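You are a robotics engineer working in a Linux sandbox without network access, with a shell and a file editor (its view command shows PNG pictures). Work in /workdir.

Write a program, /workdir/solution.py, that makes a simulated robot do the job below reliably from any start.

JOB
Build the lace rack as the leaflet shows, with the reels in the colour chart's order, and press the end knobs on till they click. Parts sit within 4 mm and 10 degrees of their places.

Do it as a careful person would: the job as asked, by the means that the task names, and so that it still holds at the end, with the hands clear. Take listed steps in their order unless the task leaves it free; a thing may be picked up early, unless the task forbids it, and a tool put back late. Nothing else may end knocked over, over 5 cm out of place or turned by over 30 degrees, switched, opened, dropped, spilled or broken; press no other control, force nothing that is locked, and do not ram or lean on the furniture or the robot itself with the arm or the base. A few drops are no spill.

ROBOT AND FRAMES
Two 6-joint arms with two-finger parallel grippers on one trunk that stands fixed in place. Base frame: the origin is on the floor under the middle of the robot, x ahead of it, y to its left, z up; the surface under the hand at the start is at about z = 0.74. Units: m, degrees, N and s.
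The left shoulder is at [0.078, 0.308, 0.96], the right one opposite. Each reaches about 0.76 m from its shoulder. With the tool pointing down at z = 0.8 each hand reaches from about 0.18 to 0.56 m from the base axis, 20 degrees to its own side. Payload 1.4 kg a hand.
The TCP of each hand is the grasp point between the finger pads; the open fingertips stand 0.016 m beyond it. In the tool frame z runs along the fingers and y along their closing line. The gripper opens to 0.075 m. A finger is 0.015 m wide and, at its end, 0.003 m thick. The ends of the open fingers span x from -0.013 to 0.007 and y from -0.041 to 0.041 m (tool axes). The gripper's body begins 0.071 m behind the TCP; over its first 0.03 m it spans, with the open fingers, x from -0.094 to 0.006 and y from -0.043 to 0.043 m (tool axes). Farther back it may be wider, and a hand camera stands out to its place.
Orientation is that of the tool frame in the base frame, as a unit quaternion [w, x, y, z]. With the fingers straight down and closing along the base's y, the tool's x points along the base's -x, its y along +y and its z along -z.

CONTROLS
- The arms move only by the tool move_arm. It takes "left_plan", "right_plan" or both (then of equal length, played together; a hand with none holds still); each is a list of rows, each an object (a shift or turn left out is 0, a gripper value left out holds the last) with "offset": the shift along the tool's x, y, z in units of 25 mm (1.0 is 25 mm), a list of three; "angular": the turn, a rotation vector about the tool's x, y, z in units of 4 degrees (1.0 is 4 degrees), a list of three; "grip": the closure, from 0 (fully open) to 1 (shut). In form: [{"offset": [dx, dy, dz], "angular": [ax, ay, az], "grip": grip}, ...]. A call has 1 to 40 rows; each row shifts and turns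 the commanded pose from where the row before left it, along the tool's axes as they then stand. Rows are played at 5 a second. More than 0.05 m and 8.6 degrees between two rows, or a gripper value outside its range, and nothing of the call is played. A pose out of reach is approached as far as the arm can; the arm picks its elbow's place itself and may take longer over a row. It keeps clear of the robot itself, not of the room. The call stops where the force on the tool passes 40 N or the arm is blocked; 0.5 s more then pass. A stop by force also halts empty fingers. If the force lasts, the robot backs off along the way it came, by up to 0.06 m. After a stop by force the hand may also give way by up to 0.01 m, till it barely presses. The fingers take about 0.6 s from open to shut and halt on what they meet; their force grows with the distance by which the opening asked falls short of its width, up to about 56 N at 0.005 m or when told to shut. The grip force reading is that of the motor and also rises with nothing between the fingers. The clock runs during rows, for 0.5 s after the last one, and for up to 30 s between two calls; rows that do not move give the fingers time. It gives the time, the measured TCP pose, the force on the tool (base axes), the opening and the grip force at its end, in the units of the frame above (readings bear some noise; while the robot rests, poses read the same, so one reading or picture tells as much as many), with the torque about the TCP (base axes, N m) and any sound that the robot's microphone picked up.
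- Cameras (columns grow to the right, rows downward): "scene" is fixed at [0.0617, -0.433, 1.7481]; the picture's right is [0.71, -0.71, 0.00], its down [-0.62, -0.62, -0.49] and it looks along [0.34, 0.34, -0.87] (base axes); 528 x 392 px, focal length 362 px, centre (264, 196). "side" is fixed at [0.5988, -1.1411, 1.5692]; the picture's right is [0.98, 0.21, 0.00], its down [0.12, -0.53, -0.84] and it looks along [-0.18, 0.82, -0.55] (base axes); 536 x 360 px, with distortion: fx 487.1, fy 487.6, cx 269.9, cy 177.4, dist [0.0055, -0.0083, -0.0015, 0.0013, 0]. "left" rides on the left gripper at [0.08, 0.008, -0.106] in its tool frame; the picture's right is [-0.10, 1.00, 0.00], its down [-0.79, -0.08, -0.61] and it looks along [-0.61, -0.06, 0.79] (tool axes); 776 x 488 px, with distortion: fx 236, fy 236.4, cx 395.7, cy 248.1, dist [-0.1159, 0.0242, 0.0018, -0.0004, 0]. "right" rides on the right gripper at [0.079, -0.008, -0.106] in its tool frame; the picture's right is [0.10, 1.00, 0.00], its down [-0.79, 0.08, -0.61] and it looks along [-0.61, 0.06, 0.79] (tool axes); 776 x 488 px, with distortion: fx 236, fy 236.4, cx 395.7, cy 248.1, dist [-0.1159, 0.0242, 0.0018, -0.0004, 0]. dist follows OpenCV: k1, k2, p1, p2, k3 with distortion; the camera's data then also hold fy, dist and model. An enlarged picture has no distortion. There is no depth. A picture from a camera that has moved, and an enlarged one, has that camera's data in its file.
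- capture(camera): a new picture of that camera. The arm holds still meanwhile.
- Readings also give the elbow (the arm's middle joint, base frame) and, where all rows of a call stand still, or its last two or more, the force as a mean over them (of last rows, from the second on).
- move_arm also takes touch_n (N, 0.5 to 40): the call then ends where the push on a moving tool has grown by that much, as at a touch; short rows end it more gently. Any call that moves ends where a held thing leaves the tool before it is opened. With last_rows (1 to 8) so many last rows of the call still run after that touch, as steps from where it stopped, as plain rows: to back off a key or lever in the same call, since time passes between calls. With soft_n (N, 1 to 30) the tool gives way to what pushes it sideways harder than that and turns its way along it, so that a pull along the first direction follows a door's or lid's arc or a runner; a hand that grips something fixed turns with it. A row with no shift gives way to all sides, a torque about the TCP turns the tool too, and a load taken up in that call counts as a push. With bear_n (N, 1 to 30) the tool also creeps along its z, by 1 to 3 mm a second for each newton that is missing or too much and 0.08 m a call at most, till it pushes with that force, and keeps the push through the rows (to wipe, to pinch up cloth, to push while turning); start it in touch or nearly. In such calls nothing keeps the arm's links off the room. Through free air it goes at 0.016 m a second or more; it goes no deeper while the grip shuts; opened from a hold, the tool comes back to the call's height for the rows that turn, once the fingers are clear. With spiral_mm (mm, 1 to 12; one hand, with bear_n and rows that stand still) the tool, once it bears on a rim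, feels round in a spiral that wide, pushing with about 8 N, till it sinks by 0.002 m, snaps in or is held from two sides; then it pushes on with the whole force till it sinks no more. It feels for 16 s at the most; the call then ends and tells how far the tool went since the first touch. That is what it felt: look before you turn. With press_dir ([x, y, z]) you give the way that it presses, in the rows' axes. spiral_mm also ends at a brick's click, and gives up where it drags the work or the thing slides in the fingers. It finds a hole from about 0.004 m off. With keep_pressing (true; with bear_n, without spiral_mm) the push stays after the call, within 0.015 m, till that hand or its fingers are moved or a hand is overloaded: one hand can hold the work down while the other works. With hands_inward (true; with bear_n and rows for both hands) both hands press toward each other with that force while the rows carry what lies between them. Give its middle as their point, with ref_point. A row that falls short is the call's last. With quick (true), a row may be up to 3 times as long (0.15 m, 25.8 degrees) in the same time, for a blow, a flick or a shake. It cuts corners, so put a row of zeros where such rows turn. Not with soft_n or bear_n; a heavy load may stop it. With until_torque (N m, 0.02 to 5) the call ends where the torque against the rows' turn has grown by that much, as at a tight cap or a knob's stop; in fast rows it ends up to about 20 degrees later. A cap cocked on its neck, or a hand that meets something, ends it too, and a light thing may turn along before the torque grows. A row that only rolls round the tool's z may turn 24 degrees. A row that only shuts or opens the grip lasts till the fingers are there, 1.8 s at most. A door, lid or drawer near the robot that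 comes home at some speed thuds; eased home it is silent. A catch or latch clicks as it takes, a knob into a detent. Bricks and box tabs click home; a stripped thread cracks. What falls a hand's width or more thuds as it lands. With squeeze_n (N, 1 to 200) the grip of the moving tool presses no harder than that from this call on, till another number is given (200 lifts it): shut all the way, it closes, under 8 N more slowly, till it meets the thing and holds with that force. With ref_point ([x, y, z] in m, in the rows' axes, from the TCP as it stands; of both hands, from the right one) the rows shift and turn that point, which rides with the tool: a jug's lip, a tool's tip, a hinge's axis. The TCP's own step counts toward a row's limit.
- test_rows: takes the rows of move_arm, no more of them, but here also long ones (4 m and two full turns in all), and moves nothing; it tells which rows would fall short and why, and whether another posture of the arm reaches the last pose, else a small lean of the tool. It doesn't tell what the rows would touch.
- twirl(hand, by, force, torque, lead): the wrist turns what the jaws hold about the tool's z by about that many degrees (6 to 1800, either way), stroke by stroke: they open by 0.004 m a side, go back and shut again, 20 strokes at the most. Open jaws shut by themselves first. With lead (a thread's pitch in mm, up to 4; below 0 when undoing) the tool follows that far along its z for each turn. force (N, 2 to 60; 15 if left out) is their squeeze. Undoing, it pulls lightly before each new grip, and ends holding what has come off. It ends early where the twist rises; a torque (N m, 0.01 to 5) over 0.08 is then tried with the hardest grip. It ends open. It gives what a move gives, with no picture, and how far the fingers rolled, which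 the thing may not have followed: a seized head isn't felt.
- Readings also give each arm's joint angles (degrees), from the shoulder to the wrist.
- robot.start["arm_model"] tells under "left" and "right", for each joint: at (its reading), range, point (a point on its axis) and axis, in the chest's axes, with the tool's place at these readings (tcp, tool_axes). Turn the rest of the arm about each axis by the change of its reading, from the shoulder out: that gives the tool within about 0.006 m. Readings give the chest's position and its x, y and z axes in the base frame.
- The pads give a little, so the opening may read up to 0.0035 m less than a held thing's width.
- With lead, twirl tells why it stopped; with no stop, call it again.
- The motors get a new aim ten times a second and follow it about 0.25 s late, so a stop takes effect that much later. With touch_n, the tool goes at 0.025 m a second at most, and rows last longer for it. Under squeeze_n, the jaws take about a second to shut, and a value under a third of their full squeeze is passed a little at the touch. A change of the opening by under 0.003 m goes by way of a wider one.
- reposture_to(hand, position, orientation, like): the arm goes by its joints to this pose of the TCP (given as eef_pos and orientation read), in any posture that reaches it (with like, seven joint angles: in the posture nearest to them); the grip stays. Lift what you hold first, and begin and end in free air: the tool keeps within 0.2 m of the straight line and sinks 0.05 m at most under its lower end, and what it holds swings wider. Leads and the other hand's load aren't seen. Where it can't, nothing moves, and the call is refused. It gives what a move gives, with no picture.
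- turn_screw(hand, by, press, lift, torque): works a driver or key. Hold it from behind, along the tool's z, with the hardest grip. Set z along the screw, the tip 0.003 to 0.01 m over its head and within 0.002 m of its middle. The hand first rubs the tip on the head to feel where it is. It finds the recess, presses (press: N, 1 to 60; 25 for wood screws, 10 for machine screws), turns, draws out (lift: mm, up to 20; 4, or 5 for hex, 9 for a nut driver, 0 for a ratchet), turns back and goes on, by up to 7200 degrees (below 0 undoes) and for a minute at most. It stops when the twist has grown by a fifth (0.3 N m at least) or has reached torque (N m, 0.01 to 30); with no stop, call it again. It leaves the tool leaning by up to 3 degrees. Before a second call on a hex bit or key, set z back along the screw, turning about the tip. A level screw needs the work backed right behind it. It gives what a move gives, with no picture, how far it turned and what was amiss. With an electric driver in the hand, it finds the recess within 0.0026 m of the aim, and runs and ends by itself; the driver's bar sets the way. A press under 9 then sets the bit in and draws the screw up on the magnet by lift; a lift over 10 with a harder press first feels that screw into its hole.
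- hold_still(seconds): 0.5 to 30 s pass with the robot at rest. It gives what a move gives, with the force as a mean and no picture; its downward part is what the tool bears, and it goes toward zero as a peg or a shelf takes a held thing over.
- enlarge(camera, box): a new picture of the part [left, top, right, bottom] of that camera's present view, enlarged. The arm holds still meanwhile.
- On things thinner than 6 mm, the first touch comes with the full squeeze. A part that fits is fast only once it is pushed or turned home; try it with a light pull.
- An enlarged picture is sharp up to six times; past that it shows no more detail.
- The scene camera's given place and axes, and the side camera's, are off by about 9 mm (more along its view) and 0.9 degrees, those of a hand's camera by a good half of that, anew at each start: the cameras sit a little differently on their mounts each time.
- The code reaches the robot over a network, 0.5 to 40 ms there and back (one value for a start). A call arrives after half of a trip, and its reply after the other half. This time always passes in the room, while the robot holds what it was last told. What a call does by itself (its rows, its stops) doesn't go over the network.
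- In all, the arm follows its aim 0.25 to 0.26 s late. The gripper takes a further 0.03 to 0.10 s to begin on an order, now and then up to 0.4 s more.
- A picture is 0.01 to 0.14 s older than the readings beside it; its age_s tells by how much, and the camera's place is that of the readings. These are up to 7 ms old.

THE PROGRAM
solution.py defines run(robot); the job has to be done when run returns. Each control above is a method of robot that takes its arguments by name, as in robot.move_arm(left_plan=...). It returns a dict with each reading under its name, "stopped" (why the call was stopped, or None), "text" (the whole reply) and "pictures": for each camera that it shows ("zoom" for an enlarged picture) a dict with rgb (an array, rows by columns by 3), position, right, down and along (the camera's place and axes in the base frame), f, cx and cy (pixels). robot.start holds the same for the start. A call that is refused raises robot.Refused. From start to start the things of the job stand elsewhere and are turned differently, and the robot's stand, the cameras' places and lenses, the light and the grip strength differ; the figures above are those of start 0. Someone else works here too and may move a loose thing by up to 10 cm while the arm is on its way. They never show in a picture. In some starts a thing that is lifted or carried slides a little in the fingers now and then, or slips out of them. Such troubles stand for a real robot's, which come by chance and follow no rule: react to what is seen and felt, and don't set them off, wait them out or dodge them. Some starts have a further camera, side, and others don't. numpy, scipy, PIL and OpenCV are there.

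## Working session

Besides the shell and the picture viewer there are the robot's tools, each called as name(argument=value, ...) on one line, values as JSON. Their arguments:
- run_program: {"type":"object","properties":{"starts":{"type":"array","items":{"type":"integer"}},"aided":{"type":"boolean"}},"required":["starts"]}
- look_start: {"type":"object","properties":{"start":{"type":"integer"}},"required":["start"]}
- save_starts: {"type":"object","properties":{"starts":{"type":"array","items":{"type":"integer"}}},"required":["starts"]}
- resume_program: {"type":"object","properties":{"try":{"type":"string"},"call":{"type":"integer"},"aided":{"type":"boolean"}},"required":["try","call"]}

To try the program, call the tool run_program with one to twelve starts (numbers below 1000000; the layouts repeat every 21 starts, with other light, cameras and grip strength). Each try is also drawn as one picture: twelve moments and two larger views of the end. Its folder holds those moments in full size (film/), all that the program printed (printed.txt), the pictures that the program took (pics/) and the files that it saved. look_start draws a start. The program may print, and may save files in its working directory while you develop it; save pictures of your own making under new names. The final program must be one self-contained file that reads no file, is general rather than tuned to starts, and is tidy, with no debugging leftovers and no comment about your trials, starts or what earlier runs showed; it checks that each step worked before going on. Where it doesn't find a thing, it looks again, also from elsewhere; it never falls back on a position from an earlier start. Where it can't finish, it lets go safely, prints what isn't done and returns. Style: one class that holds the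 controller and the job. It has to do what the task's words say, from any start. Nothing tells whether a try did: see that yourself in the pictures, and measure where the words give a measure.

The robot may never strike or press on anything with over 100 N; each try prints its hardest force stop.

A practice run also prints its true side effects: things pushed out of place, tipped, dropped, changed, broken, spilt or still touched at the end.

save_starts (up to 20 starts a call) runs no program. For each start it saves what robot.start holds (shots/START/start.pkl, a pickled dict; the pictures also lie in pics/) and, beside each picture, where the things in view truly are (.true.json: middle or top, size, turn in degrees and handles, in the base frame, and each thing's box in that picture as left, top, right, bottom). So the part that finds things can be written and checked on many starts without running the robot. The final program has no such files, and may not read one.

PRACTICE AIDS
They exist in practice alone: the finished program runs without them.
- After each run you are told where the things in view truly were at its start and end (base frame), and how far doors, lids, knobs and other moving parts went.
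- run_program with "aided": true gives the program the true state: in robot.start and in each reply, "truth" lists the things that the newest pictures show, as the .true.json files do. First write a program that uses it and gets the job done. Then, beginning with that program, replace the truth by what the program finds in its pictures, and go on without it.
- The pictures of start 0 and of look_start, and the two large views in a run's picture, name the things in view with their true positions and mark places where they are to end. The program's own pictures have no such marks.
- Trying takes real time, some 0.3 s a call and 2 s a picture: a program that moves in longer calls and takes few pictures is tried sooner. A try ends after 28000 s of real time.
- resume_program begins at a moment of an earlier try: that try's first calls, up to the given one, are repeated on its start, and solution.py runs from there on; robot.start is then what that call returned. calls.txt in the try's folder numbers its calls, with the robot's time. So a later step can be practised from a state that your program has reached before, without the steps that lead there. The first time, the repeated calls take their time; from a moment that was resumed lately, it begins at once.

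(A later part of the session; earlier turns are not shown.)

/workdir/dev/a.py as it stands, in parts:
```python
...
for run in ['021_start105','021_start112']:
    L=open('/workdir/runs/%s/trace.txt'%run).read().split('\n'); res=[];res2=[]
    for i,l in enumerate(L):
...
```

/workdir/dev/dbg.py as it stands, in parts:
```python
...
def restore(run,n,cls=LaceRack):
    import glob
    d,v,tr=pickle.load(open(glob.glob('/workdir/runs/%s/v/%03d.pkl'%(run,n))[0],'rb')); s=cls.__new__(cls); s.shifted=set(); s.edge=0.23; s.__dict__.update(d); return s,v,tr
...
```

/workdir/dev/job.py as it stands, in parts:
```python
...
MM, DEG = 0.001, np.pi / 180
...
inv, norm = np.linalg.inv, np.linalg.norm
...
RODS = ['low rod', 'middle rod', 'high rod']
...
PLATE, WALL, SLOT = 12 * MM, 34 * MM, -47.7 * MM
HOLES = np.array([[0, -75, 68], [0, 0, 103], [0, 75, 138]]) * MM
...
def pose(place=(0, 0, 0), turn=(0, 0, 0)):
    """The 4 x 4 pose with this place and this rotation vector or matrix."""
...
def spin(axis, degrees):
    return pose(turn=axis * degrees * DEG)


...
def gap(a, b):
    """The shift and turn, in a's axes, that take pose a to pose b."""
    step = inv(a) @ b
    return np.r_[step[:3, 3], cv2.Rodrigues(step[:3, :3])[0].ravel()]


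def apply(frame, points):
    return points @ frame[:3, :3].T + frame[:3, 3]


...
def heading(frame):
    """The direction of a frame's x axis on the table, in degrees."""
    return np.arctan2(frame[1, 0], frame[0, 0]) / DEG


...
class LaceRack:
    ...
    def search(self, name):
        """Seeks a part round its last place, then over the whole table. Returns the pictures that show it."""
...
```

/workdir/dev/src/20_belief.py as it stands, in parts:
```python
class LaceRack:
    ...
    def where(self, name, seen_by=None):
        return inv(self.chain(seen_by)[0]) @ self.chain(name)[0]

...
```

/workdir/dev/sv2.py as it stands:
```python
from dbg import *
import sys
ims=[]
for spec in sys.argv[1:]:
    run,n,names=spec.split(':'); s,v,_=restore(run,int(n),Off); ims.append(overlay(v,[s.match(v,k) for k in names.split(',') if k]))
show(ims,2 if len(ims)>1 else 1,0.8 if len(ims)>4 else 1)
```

View /workdir/pics/m.png

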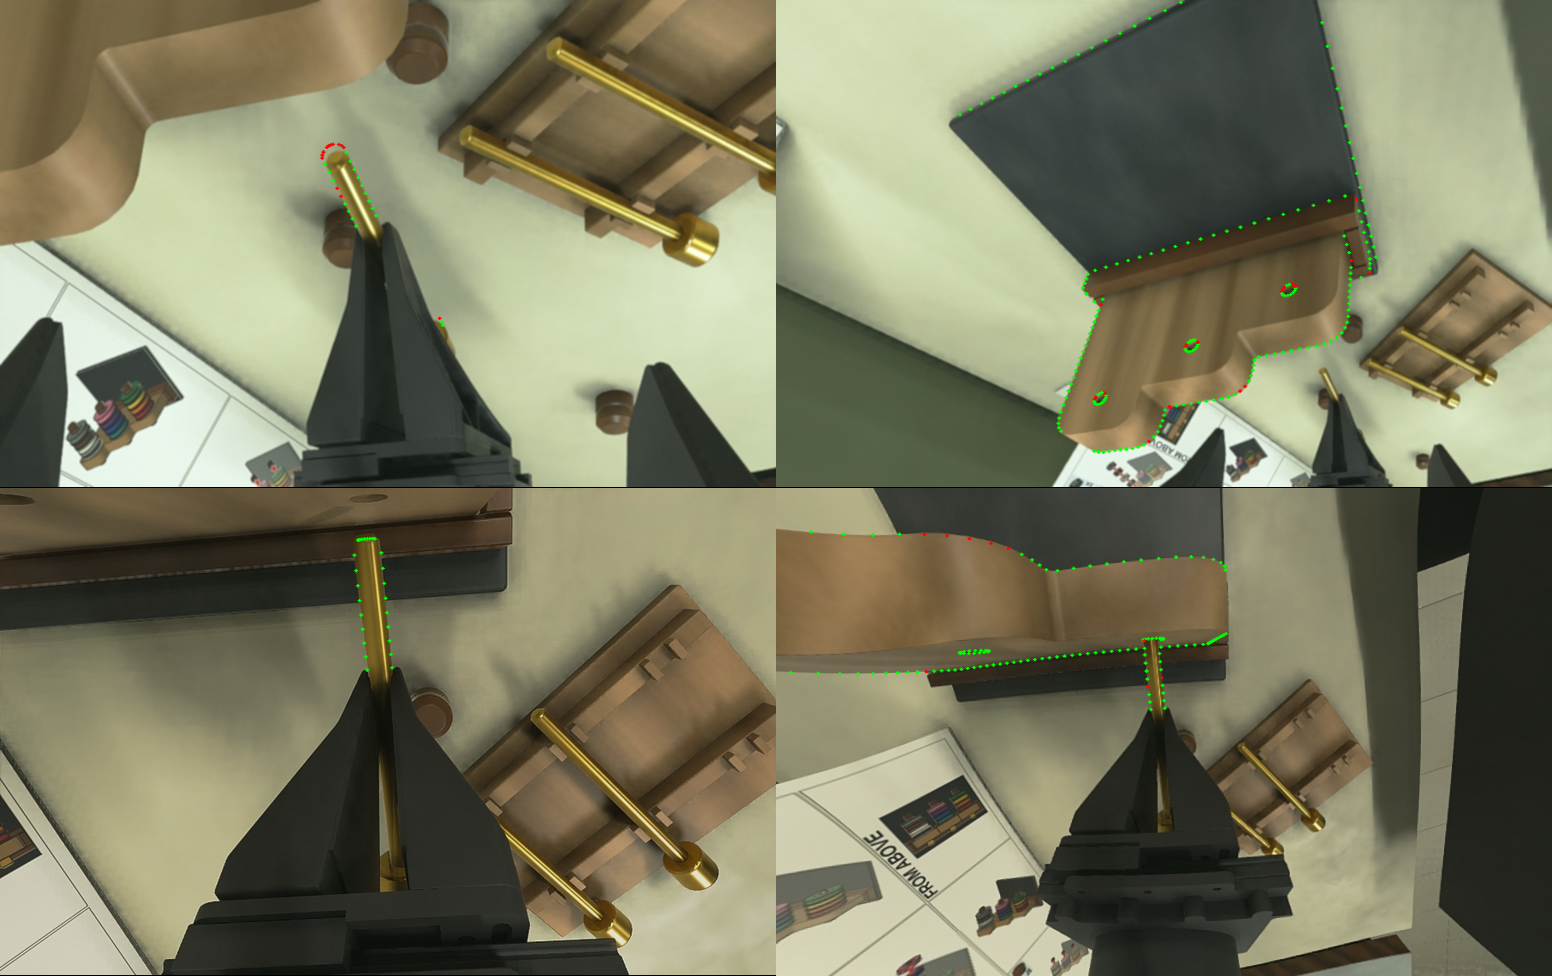

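```bash
cd /workdir/dev; cat > a1.py <<'E'
from dbg import *
import re,sys
def truth_rod(s,tr,name):
    U=[t for t in tr if 'upright' in t['name']]
    if not U: return None
    U=U[0]; c=s.where(name)[:3,3]
    Rs=sorted([t for t in tr if 'rod' in t['name']],key=lambda t:norm(t['centre']-c))
    R=Rs[0]
    F=pose(U['centre'])@spin(Z,U['yaw']); loc=apply(inv(F),np.array(R['centre']))+[0,0,0.084]
    return loc, R['tilt'], (R['yaw']-U['yaw']+45)%90-45, U['tilt'], R['foot_top_z']
for run in sorted(glob.glob('/workdir/runs/022_*')):
    L=open(run+'/trace.txt').read().splitlines(); run=run.split('/')[-1]
    for i,l in enumerate(L):
        if re.search(r'\d seen \[',l):
            miss='MISSED' in L[i+1]
            pics=[(int(m.group(1)),m.group(2)) for x in L[max(0,i-20):i] for m in [re.search(r'pic (\d+) left z\S+ (\w+ rod)',x)] if m]
            n,name=pics[-1]; lev=RODS.index(name); out=[]
            for k in (n-1,n):
                s,v,tr=restore(run,k); t=truth_rod(s,tr,name); B=s.where(name,'upright')
                out.append('true c %s tilt %d yaw %+.0f | bel c %s pitch %+.1f yaw %+.1f'%((t[0]-HOLES[lev])[1:]/MM,t[1],t[2],(B[:3,3]-HOLES[lev])[1:]/MM,np.arcsin(B[2,0])/DEG,heading(B)))
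            print(run[9:],name[:3],n,'MISS' if miss else 'hit ',' || '.join(out))
E
python3 a1.py
```

```text
126 low 40 hit  true c [-1. -0.] tilt 90 yaw -1 | bel c [-1.3 -0.6] pitch -0.1 yaw -0.2 || true c [-0. -0.] tilt 90 yaw +0 | bel c [ 0.1 -0.3] pitch +0.0 yaw -0.0
126 mid 58 hit  true c [1. 2.] tilt 87 yaw +8 | bel c [1.6 0.6] pitch -0.3 yaw +0.0 || true c [0. 0.] tilt 90 yaw +1 | bel c [-0.9 -2.9] pitch -0.5 yaw -0.3
126 hig 70 hit  true c [-1.  1.] tilt 91 yaw +4 | bel c [-0.7  0.2] pitch -0.2 yaw +0.1 || true c [-1.  0.] tilt 91 yaw +4 | bel c [-0.7 -0.2] pitch -0.3 yaw +0.1
127 low 40 hit  true c [ 0.5 -0. ] tilt 90 yaw +0 | bel c [ 1.1 -0.5] pitch -0.1 yaw -0.5 || true c [-0.4  1. ] tilt 90 yaw +2 | bel c [0.2 0.4] pitch -0.3 yaw -0.1
127 mid 58 hit  true c [-0.5  2. ] tilt 91 yaw -1 | bel c [-0.1  0.6] pitch -0.1 yaw +0.3 || true c [-1.2  1. ] tilt 90 yaw -1 | bel c [-0.8 -0.2] pitch +0.1 yaw +0.2
127 hig 70 hit  true c [-1.3 -2. ] tilt 90 yaw +0 | bel c [-0.8 -1.4] pitch +0.2 yaw -0.2 || true c [-0.9  0. ] tilt 90 yaw +1 | bel c [0.  0.4] pitch -0.2 yaw -0.2
128 low 41 hit  true c [ 0.9 -0. ] tilt 91 yaw +9 | bel c [ 0.2 -0.4] pitch -0.2 yaw -0.1 || true c [0.7 1. ] tilt 91 yaw +17 | bel c [-0.2  0.4] pitch -0.4 yaw -0.1
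128 mid 53 hit  true c [ 1.1 -1. ] tilt 89 yaw +2 | bel c [ 1.1 -0.9] pitch -0.0 yaw -0.0 || true c [ 1.1 -1. ] tilt 89 yaw +2 | bel c [ 0.6 -1.5] pitch -0.1 yaw -0.0
128 hig 67 MISS true c [1.1 1. ] tilt 91 yaw +3 | bel c [1.2 1. ] pitch -0.3 yaw -0.0 || true c [0.1 1. ] tilt 92 yaw +6 | bel c [0.4 1.3] pitch -1.2 yaw +0.8
128 hig 74 MISS true c [-1.4 -2. ] tilt 93 yaw +7 | bel c [-0.5 -2.1] pitch -0.0 yaw +0.2 || true c [ 3.5 -3. ] tilt 94 yaw +10 | bel c [ 3.3 -1.5] pitch -1.1 yaw +0.6
128 hig 87 MISS true c [-1.2 -1. ] tilt 95 yaw +14 | bel c [-0.2 -1.7] pitch -0.3 yaw +0.4 || true c [-0.8  2. ] tilt 92 yaw +6 | bel c [-0.1  2.8] pitch -1.2 yaw +0.6
128 hig 94 MISS true c [-1.4 -2. ] tilt 93 yaw +8 | bel c [-0.5 -2.4] pitch +0.1 yaw +0.2 || true c [-2.6 -3. ] tilt 94 yaw +11 | bel c [-1.5 -2. ] pitch -1.3 yaw +0.6
128 hig 101 MISS true c [0.7 2. ] tilt 97 yaw +17 | bel c [ 1.7 -0.2] pitch -0.4 yaw -0.1 || true c [-0.1  3. ] tilt 95 yaw +12 | bel c [0.7 3.1] pitch -0.4 yaw -0.0
128 hig 113 MISS true c [1.4 0. ] tilt 90 yaw +0 | bel c [ 1.8 -1.7] pitch +0.1 yaw -0.3 || true c [0.1 0. ] tilt 91 yaw +3 | bel c [ 0.5 -0.1] pitch -0.6 yaw +0.5
128 hig 120 MISS true c [ 0.5 -4. ] tilt 92 yaw +5 | bel c [ 1.  -2.5] pitch +0.0 yaw -0.1 || true c [ 0.6 -3. ] tilt 94 yaw +10 | bel c [ 0.1 -1.7] pitch -1.1 yaw +0.9
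128 hig 133 hit  true c [-0.9  6. ] tilt 99 yaw +20 | bel c [ 0.7 -1. ] pitch -0.0 yaw +0.2 || true c [ 0.6 10. ] tilt 99 yaw +21 | bel c [1.8 2. ] pitch -0.6 yaw +0.3
130 low 43 hit  true c [ 1.1 -0. ] tilt 90 yaw -1 | bel c [ 1.5 -1.4] pitch +0.2 yaw -0.0 || true c [0.8 1. ] tilt 91 yaw -7 | bel c [0.1 0.1] pitch -0.4 yaw -0.1
130 mid 57 hit  true c [-0.8  0. ] tilt 91 yaw -2 | bel c [ 0.9 -0.9] pitch +0.1 yaw -0.1 || true c [-1.  1.] tilt 91 yaw -2 | bel c [0.8 0.2] pitch +0.1 yaw +0.1
130 hig 69 hit  true c [-0.7  2. ] tilt 90 yaw +0 | bel c [0.7 0.7] pitch -0.0 yaw +0.2 || true c [-1.  1.] tilt 90 yaw +0 | bel c [-0.2 -0.5] pitch +0.0 yaw -0.3
131 low 43 hit  true c [0.4 2. ] tilt 90 yaw +0 | bel c [1. 1.] pitch +0.3 yaw -0.2 || true c [0.4 2. ] tilt 90 yaw +0 | bel c [-0.2  0.9] pitch +0.2 yaw -0.1
131 mid 58 hit  true c [-0.9  2. ] tilt 90 yaw +0 | bel c [0.4 1. ] pitch +0.4 yaw -0.3 || true c [-0.9  2. ] tilt 90 yaw +0 | bel c [0.1 0.9] pitch +0.4 yaw -0.2
131 hig 72 MISS true c [-1.9  1. ] tilt 92 yaw +4 | bel c [-1.8  0.4] pitch -0.3 yaw +0.2 || true c [-0.5 -5. ] tilt 93 yaw +7 | bel c [-1.1 -2.5] pitch -1.6 yaw +0.9
131 hig 79 MISS true c [-2.2 -4. ] tilt 90 yaw +1 | bel c [-2.5 -1.6] pitch +0.4 yaw +0.2 || true c [1. 0.] tilt 92 yaw +4 | bel c [0.4 2.5] pitch -0.5 yaw +0.6
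131 hig 86 MISS true c [-1. -3.] tilt 95 yaw +14 | bel c [-1.3 -2.5] pitch +0.0 yaw +0.0 || true c [ 0.5 -3. ] tilt 94 yaw +11 | bel c [ 0. -0.] pitch -1.2 yaw +0.8
131 hig 93 MISS true c [-1.9 -1. ] tilt 98 yaw +20 | bel c [-1.8 -1.1] pitch -0.1 yaw +0.0 || true c [ 0.5 -3. ] tilt 93 yaw +8 | bel c [-0.1  0.2] pitch -1.7 yaw +1.0
131 hig 100 MISS true c [-0.5 -5. ] tilt 92 yaw +5 | bel c [-1.1 -2.3] pitch +0.2 yaw -0.1 || true c [ 1.7 -3. ] tilt 94 yaw +10 | bel c [ 0.4 -0.1] pitch -1.2 yaw +0.6
131 hig 107 MISS true c [ 0.3 -2. ] tilt 97 yaw +19 | bel c [-0. -1.] pitch -0.4 yaw +0.3 || true c [1. 0.] tilt 91 yaw +4 | bel c [-0.1  3.4] pitch -1.1 yaw +0.8
131 hig 119 MISS true c [-1.9  0. ] tilt 91 yaw +2 | bel c [-1.8 -0.7] pitch +0.7 yaw -0.4 || true c [1.2 1. ] tilt 92 yaw +6 | bel c [0.4 2.3] pitch -1.1 yaw +0.4
131 hig 126 MISS true c [-0.2 -1. ] tilt 94 yaw +10 | bel c [-0.8  0.1] pitch -0.1 yaw -0.1 || true c [-0.3  2. ] tilt 95 yaw +12 | bel c [-0.1 -0.5] pitch -0.7 yaw +0.3
131 hig 133 MISS true c [-0.2 -1. ] tilt 101 yaw +26 | bel c [ 0.7 -2.1] pitch +0.0 yaw -0.4 || true c [-1.5 -2. ] tilt 96 yaw +15 | bel c [-1.5  0.6] pitch -1.1 yaw +0.6
131 hig 140 hit  true c [-1.4  0. ] tilt 91 yaw +2 | bel c [-1.8 -0.9] pitch -0.3 yaw +0.2 || true c [-0.  2.] tilt 89 yaw -1 | bel c [0.2 0.4] pitch -0.2 yaw +0.2
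132 low 39 hit  true c [2.3 1. ] tilt 90 yaw +0 | bel c [1.5 0.8] pitch +0.6 yaw +0.0 || true c [2.3 1. ] tilt 90 yaw +0 | bel c [ 1.6 -0. ] pitch +0.6 yaw -0.1
132 mid 58 hit  true c [-0.4  3. ] tilt 90 yaw +0 | bel c [-0.7  2.8] pitch -0.5 yaw +0.0 || true c [-0.2  0. ] tilt 90 yaw +0 | bel c [-0.5 -0.2] pitch +0.1 yaw -0.1
132 hig 75 hit  true c [1.4 4. ] tilt 91 yaw -7 | bel c [0.8 2.1] pitch +0.2 yaw -0.2 || true c [1.4 4. ] tilt 91 yaw -7 | bel c [0.6 2.3] pitch -0.2 yaw -0.0
133 low 41 hit  true c [0.2 2. ] tilt 90 yaw +8 | bel c [0.6 2.1] pitch -0.5 yaw +0.2 || true c [ 0.2 -0. ] tilt 90 yaw +8 | bel c [ 0.  -0.8] pitch -0.3 yaw -0.1
133 mid 53 MISS true c [ 1.5 -1. ] tilt 90 yaw +0 | bel c [ 2.8 -0.9] pitch +0.3 yaw +0.2 || true c [-1.5  1. ] tilt 92 yaw -2 | bel c [0.5 1.7] pitch -1.0 yaw +0.8
133 mid 60 MISS true c [-2.6 -3. ] tilt 91 yaw -1 | bel c [-2.3 -1.5] pitch -0.4 yaw -0.1 || true c [-2.5  0. ] tilt 91 yaw +0 | bel c [-0.5  1.8] pitch -0.2 yaw +0.6
133 mid 67 hit  true c [-1.7 -2. ] tilt 91 yaw -1 | bel c [-1.4 -1.9] pitch -0.4 yaw +0.0 || true c [0.5 0. ] tilt 90 yaw +0 | bel c [ 0.9 -1.2] pitch +0.1 yaw +0.0
133 hig 79 MISS true c [-0.2 -1. ] tilt 91 yaw +4 | bel c [ 0.4 -1.9] pitch -0.3 yaw -0.1 || true c [0.1 1. ] tilt 92 yaw +7 | bel c [1.1 1.3] pitch -1.0 yaw +0.1
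133 hig 86 MISS true c [0. 0.] tilt 90 yaw +2 | bel c [-0.3  1.4] pitch +0.2 yaw +0.3 || true c [0.1 0. ] tilt 89 yaw -3 | bel c [1.3 2.5] pitch -1.2 yaw +0.3
133 hig 93 hit  true c [3.6 8. ] tilt 90 yaw +1 | bel c [3.5 7.6] pitch +0.0 yaw +0.1 || true c [0.6 1. ] tilt 91 yaw +5 | bel c [1. 1.] pitch -1.0 yaw -0.1
134 low 45 hit  true c [-1.6  2. ] tilt 91 yaw -37 | bel c [-2.7  1.7] pitch -0.4 yaw -0.3 || true c [ 0.9 -0. ] tilt 90 yaw +4 | bel c [-0.3 -1. ] pitch +0.4 yaw -0.3
134 mid 57 hit  true c [-1.3 -1. ] tilt 91 yaw -1 | bel c [-1.  -1.7] pitch -0.2 yaw +0.1 || true c [-0.7  1. ] tilt 91 yaw -1 | bel c [-1.2 -0.2] pitch -0.2 yaw -0.0
134 hig 69 hit  true c [1.6 1. ] tilt 90 yaw +0 | bel c [2.  0.6] pitch -0.1 yaw +0.1 || true c [-0.6  0. ] tilt 90 yaw +1 | bel c [-0.6 -1. ] pitch -0.3 yaw +0.0
135 low 45 MISS true c [ 1.6 -0. ] tilt 91 yaw +1 | bel c [ 1.5 -0.4] pitch -0.5 yaw +0.5 || true c [0.7 2. ] tilt 93 yaw +4 | bel c [0.9 2.8] pitch -1.7 yaw +0.6
135 low 52 MISS true c [-0.1 -3. ] tilt 89 yaw -1 | bel c [-1.  -1.1] pitch -0.1 yaw +0.3 || true c [ 0.1 -0. ] tilt 91 yaw +2 | bel c [-0.1  2.4] pitch -1.2 yaw +0.9
135 low 59 hit  true c [ 1.1 -0. ] tilt 90 yaw +0 | bel c [ 0.7 -0.5] pitch +0.5 yaw +0.3 || true c [-0.  1.] tilt 91 yaw +1 | bel c [-0.7  0.8] pitch -0.1 yaw +0.0
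135 mid 71 MISS true c [5.5 1. ] tilt 90 yaw +0 | bel c [4.3 0.3] pitch +0.3 yaw +0.2 || true c [0.7 0. ] tilt 91 yaw +5 | bel c [0.6 1.4] pitch -0.7 yaw +0.7
135 mid 78 MISS true c [ 2.7 -2. ] tilt 91 yaw +3 | bel c [ 1.8 -1.6] pitch +0.1 yaw +0.2 || true c [0.9 0. ] tilt 91 yaw +3 | bel c [0.3 1. ] pitch -1.1 yaw +0.7
135 mid 91 hit  true c [ 0.1 -1. ] tilt 90 yaw -1 | bel c [-1.4 -0.1] pitch -0.2 yaw +0.4 || true c [0.5 0. ] tilt 89 yaw -2 | bel c [0.1 0.5] pitch +0.2 yaw +0.4
135 hig 103 MISS true c [-0.9 -3. ] tilt 91 yaw +1 | bel c [-1.  -4.5] pitch +0.2 yaw -0.3 || true c [1.5 1. ] tilt 93 yaw +3 | bel c [1.  1.3] pitch -1.1 yaw +0.5
135 hig 110 MISS true c [1.5 2. ] tilt 94 yaw +5 | bel c [0.5 2. ] pitch -0.5 yaw +0.3 || true c [-0.3 -3. ] tilt 95 yaw +7 | bel c [-0.3 -2.5] pitch -1.0 yaw +0.6
135 hig 123 hit  true c [-1.7  9. ] tilt 101 yaw +14 | bel c [-0.1 -1.8] pitch -0.3 yaw +0.5 || true c [-1.3 11. ] tilt 101 yaw +13 | bel c [ 0.4 -0.7] pitch -0.1 yaw -0.1
136 low 43 hit  true c [-1.5  1. ] tilt 90 yaw +1 | bel c [-1.2  0.7] pitch +0.1 yaw -0.0 || true c [-1. -0.] tilt 91 yaw +4 | bel c [-0.1  0.2] pitch -0.0 yaw +0.3
136 mid 55 hit  true c [-2.2  1. ] tilt 90 yaw -1 | bel c [-1.4 -1.1] pitch +0.3 yaw -0.3 || true c [-0.4  1. ] tilt 90 yaw +0 | bel c [ 0.1 -0.3] pitch +0.2 yaw +0.1
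137 low 43 hit  true c [1.7 1. ] tilt 90 yaw +2 | bel c [ 0.7 -0. ] pitch +0.1 yaw -0.0 || true c [0.1 1. ] tilt 91 yaw +5 | bel c [-0.4  0.3] pitch -0.0 yaw +0.1
137 mid 55 hit  true c [1.3 2. ] tilt 90 yaw -16 | bel c [0.8 1. ] pitch -0.1 yaw -0.1 || true c [1. 1.] tilt 91 yaw -20 | bel c [ 0.5 -0.4] pitch -0.1 yaw -0.2
137 hig 67 MISS true c [0.6 1. ] tilt 90 yaw +1 | bel c [0.4 1.5] pitch +0.0 yaw +0.2 || true c [0.8 0. ] tilt 90 yaw +2 | bel c [0.4 1.7] pitch -0.7 yaw +0.6
137 hig 74 hit  true c [0.9 1. ] tilt 91 yaw +2 | bel c [ 0.4 -0.2] pitch -0.1 yaw +0.2 || true c [0.6 1. ] tilt 91 yaw +3 | bel c [-0.   0.6] pitch -0.2 yaw -0.3
138 low 48 hit  true c [1.1 2. ] tilt 90 yaw +1 | bel c [1.7 1.7] pitch +0.1 yaw +0.1 || true c [-1. -0.] tilt 90 yaw +1 | bel c [ 0. -0.] pitch +0.2 yaw +0.0
138 mid 60 hit  true c [-2.1  1. ] tilt 90 yaw +0 | bel c [-1.  -0.1] pitch -0.0 yaw -0.0 || true c [-0.3  1. ] tilt 91 yaw -1 | bel c [0.7 0.6] pitch -0.1 yaw -0.4
138 hig 72 hit  true c [-3.3 -1. ] tilt 91 yaw -2 | bel c [-3.  -1.8] pitch +0.1 yaw -0.3 || true c [-1.  1.] tilt 91 yaw -3 | bel c [-0.8  1. ] pitch -0.1 yaw +0.0
```

```bash
cd /workdir/runs; grep -nE "STEP the (yellow|green)" 022_start134/trace.txt; awk '/STEP the yellow/{c++} c==1' 022_start134/trace.txt | cut -c1-150 | head -110
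```

```text
558:  373 267 STEP the yellow reel
638:  441 321 STEP the yellow reel
728:  521 388 STEP the yellow reel
812:  598 451 STEP the yellow reel
852:  634 481 STEP the green reel
  373 267 STEP the yellow reel
  373 267 PICK yellow right 1.9000
  379 270    pic 89 right z4.8 yellow n 106 sup 0.81 sur 0.8 [ 0.6 -0.4  0.4 -0.  -0.7  0.2]
  380 272    pic 90 right z4.6 yellow n 106 sup 0.83 sur 0.8 [ 0.6 -0.3  0.7 -0.  -0.1  0.1]
  382 273 at grasp yellow [-0.1 -0.5  0.4 -0.1  0.2 -0.2]
  385 276    pic 91 right z3.8 yellow n 59 sup 0.74 sur 1.4 [ 0.8 -0.3  0.4 -0.3 -0.1  1. ]
  385 276    pic 91 right z3.8 yellow n 58 sup 0.76 sur 1.0 [ 0.8 -0.3  0.5 -0.4 -0.1  1.1]
  385 276 ease 1.8951
  390 278    pic 92 right z3.8 yellow n 59 sup 0.77 sur 0.4 [0.1 0.1 0.1 0.  0.  0. ]
  390 278    pic 92 right z3.8 yellow n 59 sup 0.76 sur 0.2 [ 0.1  0.1  0.1 -0.   0.   0. ]
  390 279    pic 93 right z1.0 upright n 45 sup 0.78 sur 0.6 [ 0.3 -0.1 -0.  -0.2 -0.  -0.2]
  390 279    pic 93 right z1.0 low rod n 26 sup 0.75 sur 0.3 [ 0.2 -0.1 -0.2  0.   0.3 -0.1]
  390 279 bore [22.3  2.9  1.7]
  392 281    pic 94 left z1.6 low rod n 27 sup 0.64 sur 1.7 [-0.3  0.5 -0.8  0.   1.2  0.6]
  392 281    pic 94 left z1.6 yellow n 67 sup 0.54 sur 1.6 [-1.  -0.3  1.2  0.   0.2 -0.2]
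  392 281    pic 94 left z1.6 yellow n 67 sup 0.56 sur 0.9 [-1.1 -0.2  1.4 -0.4  0.8 -0.9]
  392 281 bore left [14.6 -2.6  4. ]
  392 282    pic 95 right z2.8 low rod n 26 sup 0.88 sur 0.9 [-0.2 -0.   0.2  0.  -0.2  0.2]
  392 282    pic 95 right z2.8 yellow n 59 sup 0.72 sur 0.4 [ 0.1  0.1 -0.   0.   0.   0. ]
  392 282    pic 95 right z2.8 yellow n 59 sup 0.84 sur 1.0 [-0.8  0.3  0.2  0.4  1.1 -1.5]
  392 282 bore right [15.4 -3.2  3.5]
  394 283   line up [ 2.4 -1.2 -0.5]
  395 284   line up [-0.6 -1.   0.1]
  397 285 by joints [-4.3 -2.1  0. ]
  397 285 MISSED ROD
  399 287    pic 96 right z3.8 yellow n 59 sup 0.76 sur 0.3 [ 0.1  0.  -0.   0.   0.   0. ]
  399 287    pic 96 right z3.8 yellow n 59 sup 0.76 sur 0.1 [ 0.1  0.  -0.1 -0.   0.   0. ]
  399 288    pic 97 right z1.0 upright n 41 sup 0.71 sur 1.3 [ 1.1  1.5  0.9  0.  -0.  -0.2]
  399 288    pic 97 right z1.0 low rod n 26 sup 0.72 sur 0.2 [-0.1 -0.1 -0.   0.   0.  -0.1]
  399 288 bore [24.7  0.7  0.5]
  400 290    pic 98 left z1.7 low rod n 29 sup 0.63 sur 0.9 [-0.1 -0.3 -0.2  0.   0.2 -0.2]
  400 290    pic 98 left z1.7 yellow n 63 sup 0.49 sur 2.2 [-1.3 -1.4  0.7 -0.   0.1 -0.2]
  400 290    pic 98 left z1.7 yellow n 64 sup 0.57 sur 1.4 [-1.8 -1.3  0.7 -1.5  1.4 -1.5]
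  400 290 bore left [12.   0.9  0.4]
  400 291    pic 99 right z2.8 low rod n 26 sup 0.87 sur 1.1 [-0.4  0.   0.3 -0.  -0.2  0.2]
  400 291    pic 99 right z2.8 yellow n 59 sup 0.74 sur 0.4 [ 0.   0.1 -0.   0.   0.   0. ]
  400 291    pic 99 right z2.8 yellow n 59 sup 0.82 sur 1.0 [-0.8  0.4  0.3  0.5  1.1 -1.4]
  400 291 bore right [12.8  0.3  0.2]
  402 292   line up [-1.5 -0.2  0.6]
  404 293 by joints [-4.9 -1.5  0.8]
  404 293 MISSED ROD
  406 295    pic 100 right z3.8 yellow n 59 sup 0.77 sur 0.4 [ 0.1  0.  -0.   0.  -0.   0. ]
  406 295    pic 100 right z3.8 yellow n 59 sup 0.76 sur 0.1 [ 0.1  0.  -0.1 -0.  -0.   0.1]
  406 296    pic 101 right z1.0 upright n 39 sup 0.68 sur 1.1 [ 0.9  1.4  0.6 -0.  -0.1 -0.2]
  406 296    pic 101 right z1.0 low rod n 26 sup 0.74 sur 0.2 [ 0.3 -0.   0.1 -0.  -0.1  0.1]
  406 296 bore [25.2 -0.7  0. ]
  407 298    pic 102 left z1.6 low rod n 28 sup 0.61 sur 0.9 [-0.1 -0.3 -0.2  0.   0.2 -0.2]
  407 298    pic 102 left z1.6 yellow n 66 sup 0.50 sur 2.2 [-1.  -1.6  0.7 -0.  -0.  -0. ]
  407 298    pic 102 left z1.6 yellow n 68 sup 0.56 sur 1.7 [-1.8 -1.5  0.9 -2.1  3.  -1.7]
  407 298 bore left [12.9  1.5  1.7]
  407 299    pic 103 right z2.8 low rod n 26 sup 0.89 sur 1.2 [-0.6 -0.   0.3 -0.  -0.1  0.1]
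  407 299    pic 103 right z2.8 yellow n 59 sup 0.73 sur 0.3 [ 0.   0.1 -0.   0.   0.  -0. ]
  407 299    pic 103 right z2.8 yellow n 59 sup 0.85 sur 1.0 [-0.8  0.4  0.4  0.5  1.1 -1.4]
  407 299 bore right [13.9  1.4  1.1]
  409 300   line up [ 0.8  1.  -0.2]
  411 301 by joints [-5.  -2.3  0.7]
  411 301 MISSED ROD
  412 303    pic 104 right z3.8 yellow n 59 sup 0.78 sur 0.3 [ 0.1  0.  -0.   0.  -0.   0. ]
  412 303    pic 104 right z3.8 yellow n 59 sup 0.77 sur 0.1 [ 0.1  0.1 -0.   0.  -0.   0.1]
  412 304    pic 105 right z1.0 upright n 38 sup 0.71 sur 1.2 [ 0.9  1.4  1.   0.  -0.1 -0.2]
  412 304    pic 105 right z1.0 low rod n 26 sup 0.74 sur 0.2 [ 0.3 -0.   0.1 -0.  -0.1  0. ]
  412 304 bore [24.6 -1.6  0.1]
  414 306    pic 106 left z1.6 low rod n 29 sup 0.66 sur 0.9 [-0.3 -0.2 -0.2  0.   0.3 -0.2]
  414 306    pic 106 left z1.6 yellow n 66 sup 0.51 sur 2.6 [-1.  -1.5  1.4  0.   0.1  0. ]
  414 306    pic 106 left z1.6 yellow n 66 sup 0.51 sur 0.8 [-0.7 -1.4  1.7 -1.8  0.5 -1. ]
  414 306 bore left [14.6 -0.4  1.9]
  414 307    pic 107 right z2.8 low rod n 26 sup 0.85 sur 0.9 [-0.4 -0.2  0.1 -0.  -0.2  0.1]
  414 307    pic 107 right z2.8 yellow n 59 sup 0.73 sur 0.5 [ 0.   0.1 -0.   0.  -0.   0. ]
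  414 307    pic 107 right z2.8 yellow n 59 sup 0.85 sur 1.0 [-0.8  0.4  0.4  0.5  1.1 -1.4]
  414 307   SHIFTED yellow right
  414 307 bore right [15.9 -0.8  1.3]
  416 308   line up [-2.6 -0.8  0.3]
  418 309 by joints [-2.9 -1.6 -0.3]
  418 309 MISSED ROD
  419 310 TROUBLE the yellow reel does not go on its rod
  425 313    pic 108 right z1.9 base n 64 sup 0.72 sur 0.9 [-0.6 -1.2 -0.3 -0.2 -0.1  0.2]
  425 313    pic 108 right z1.9 yellow n 59 sup 0.64 sur 0.4 [ 0.1 -0.1 -0.1 -0.1 -0.1  0. ]
  425 313    pic 108 right z1.9 yellow n 59 sup 0.79 sur 1.1 [ 0.8 -0.2 -0.3  0.1 -1.   1.8]
  425 313   SHIFTED yellow right
  431 317    pic 109 right z4.8 yellow n 107 sup 0.83 sur 1.0 [ 0.1  1.   1.2  0.   0.1 -1. ]
```

```bash
cd /workdir/dev; cat > a2.py <<'E'
from dbg import *
import sys
run=sys.argv[1]; name=sys.argv[2]; rod=sys.argv[3]
for n in map(int,sys.argv[4:]):
    s,v,tr=restore(run,n)
    U=[t for t in tr if 'upright' in t['name']][0]; F=pose(U['centre'])@spin(Z,U['yaw'])
    off=np.array(U['centre'])-apply(s.where('upright'),0.084*Z)
    for nm,key in((name,'reel'),(rod,'rod')):
        c=s.where(nm)[:3,3]+off; T=sorted([t for t in tr if key in t['name']],key=lambda t:norm(t['centre']-c))[0]
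        B=s.where(nm,'upright')
        print(n,nm,'true',(apply(inv(F),np.array(T['centre']))+[0,0,.084])/MM,T['tilt'],T['yaw']-U['yaw'],'bel',B[:3,3]/MM,'pitch %.1f yaw %.1f'%(np.arcsin(B[2,0])/DEG,heading(B)),'U',U['tilt'], gap(pose((SLOT,0,PLATE)),s.where('upright','base'))[4]/DEG)
E
python3 a2.py 022_start134 yellow 'low rod' 93 94 95 97 99 101 103 107; python3 sv2.py "022_start134:94:low rod,yellow" "022_start134:95:low rod,yellow" "022_start134:93:low rod,upright" "022_start134:106:low rod,yellow"
```

```text
93 yellow true [130.9 -72.4  69. ] 90 87.0 bel [130.9 -71.2  68.5] pitch 0.7 yaw -179.5 U 0 0.1366079715155996
93 low rod true [ 32.3 -74.9  67. ] 90 270.0 bel [ 33.8 -74.6  67.6] pitch -0.1 yaw 0.5 U 0 0.1366079715155996
94 yellow true [122.3 -75.2  68. ] 89 85.0 bel [121.7 -74.8  67.4] pitch 0.4 yaw -179.3 U 0 0.15996539680339356
94 low rod true [ 32.3 -74.9  67. ] 90 270.0 bel [ 33.9 -74.6  67.4] pitch -0.4 yaw 0.4 U 0 0.15996539680339356
95 yellow true [122.3 -75.2  68. ] 89 85.0 bel [123.2 -75.3  68.7] pitch 0.1 yaw -179.5 U 0 0.438050656555196
95 low rod true [ 32.3 -74.9  67. ] 90 270.0 bel [ 33.4 -74.2  66.8] pitch -1.3 yaw 1.1 U 0 0.438050656555196
97 yellow true [132.9 -71.9  65. ] 91 93.0 bel [133.2 -70.4  65.9] pitch 1.3 yaw -178.7 U 0 0.44673251915664425
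97 low rod true [ 32.3 -74.9  67. ] 90 270.0 bel [ 33.4 -74.1  66.9] pitch -1.2 yaw 1.3 U 0 0.44673251915664425
99 yellow true [119.7 -72.7  65. ] 91 93.0 bel [120.  -72.1  65.3] pitch 1.2 yaw -179.0 U 0 0.4896946365254906
99 low rod true [ 32.3 -74.9  67. ] 90 270.0 bel [ 33.1 -74.2  66.8] pitch -1.4 yaw 1.1 U 0 0.4896946365254906
101 yellow true [133.3 -73.9  65. ] 90 91.0 bel [133.4 -71.9  65.6] pitch 1.0 yaw -178.9 U 0 0.4858993490866226
101 low rod true [ 32.3 -74.9  67. ] 90 270.0 bel [ 33.1 -74.2  66.8] pitch -1.3 yaw 1.1 U 0 0.4858993490866226
103 yellow true [121.5 -71.3  66. ] 90 92.0 bel [120.9 -71.   66. ] pitch 1.2 yaw -178.8 U 0 0.3616840679100187
103 low rod true [ 32.3 -74.9  67. ] 90 270.0 bel [ 33.1 -74.2  66.7] pitch -1.4 yaw 1.1 U 0 0.3616840679100187
107 yellow true [122.9 -73.   66. ] 91 93.0 bel [122.3 -72.8  65.3] pitch 1.5 yaw -178.5 U 0 0.17883295586107475
107 low rod true [ 32.3 -74.9  67. ] 90 270.0 bel [ 33.  -74.2  66.6] pitch -1.6 yaw 1.1 U 0 0.17883295586107475
   pic 94 left z1.6 low rod n 27 sup 0.64 sur 1.7 [-0.3  0.5 -0.8  0.   1.2  0.6]
   pic 94 left z1.6 yellow n 67 sup 0.53 sur 1.5 [-1.3 -0.   0.9  0.1  0.1 -0.2]
   pic 95 right z2.8 low rod n 26 sup 0.88 sur 0.9 [-0.2 -0.   0.2  0.  -0.2  0.2]
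   pic 95 right z2.8 yellow n 59 sup 0.72 sur 0.4 [ 0.1  0.1 -0.   0.   0.   0. ]
   pic 93 right z1.0 low rod n 26 sup 0.75 sur 0.2 [ 0.2 -0.2 -0.3  0.   0.1 -0. ]
   pic 93 right z1.0 upright n 45 sup 0.78 sur 0.6 [ 0.3 -0.1 -0.  -0.2 -0.  -0.2]
   pic 106 left z1.6 low rod n 29 sup 0.66 sur 0.9 [-0.3 -0.2 -0.2  0.   0.3 -0.2]
   pic 106 left z1.6 yellow n 66 sup 0.51 sur 2.1 [-1.  -1.2  1.3  0.   0.1  0. ]
```

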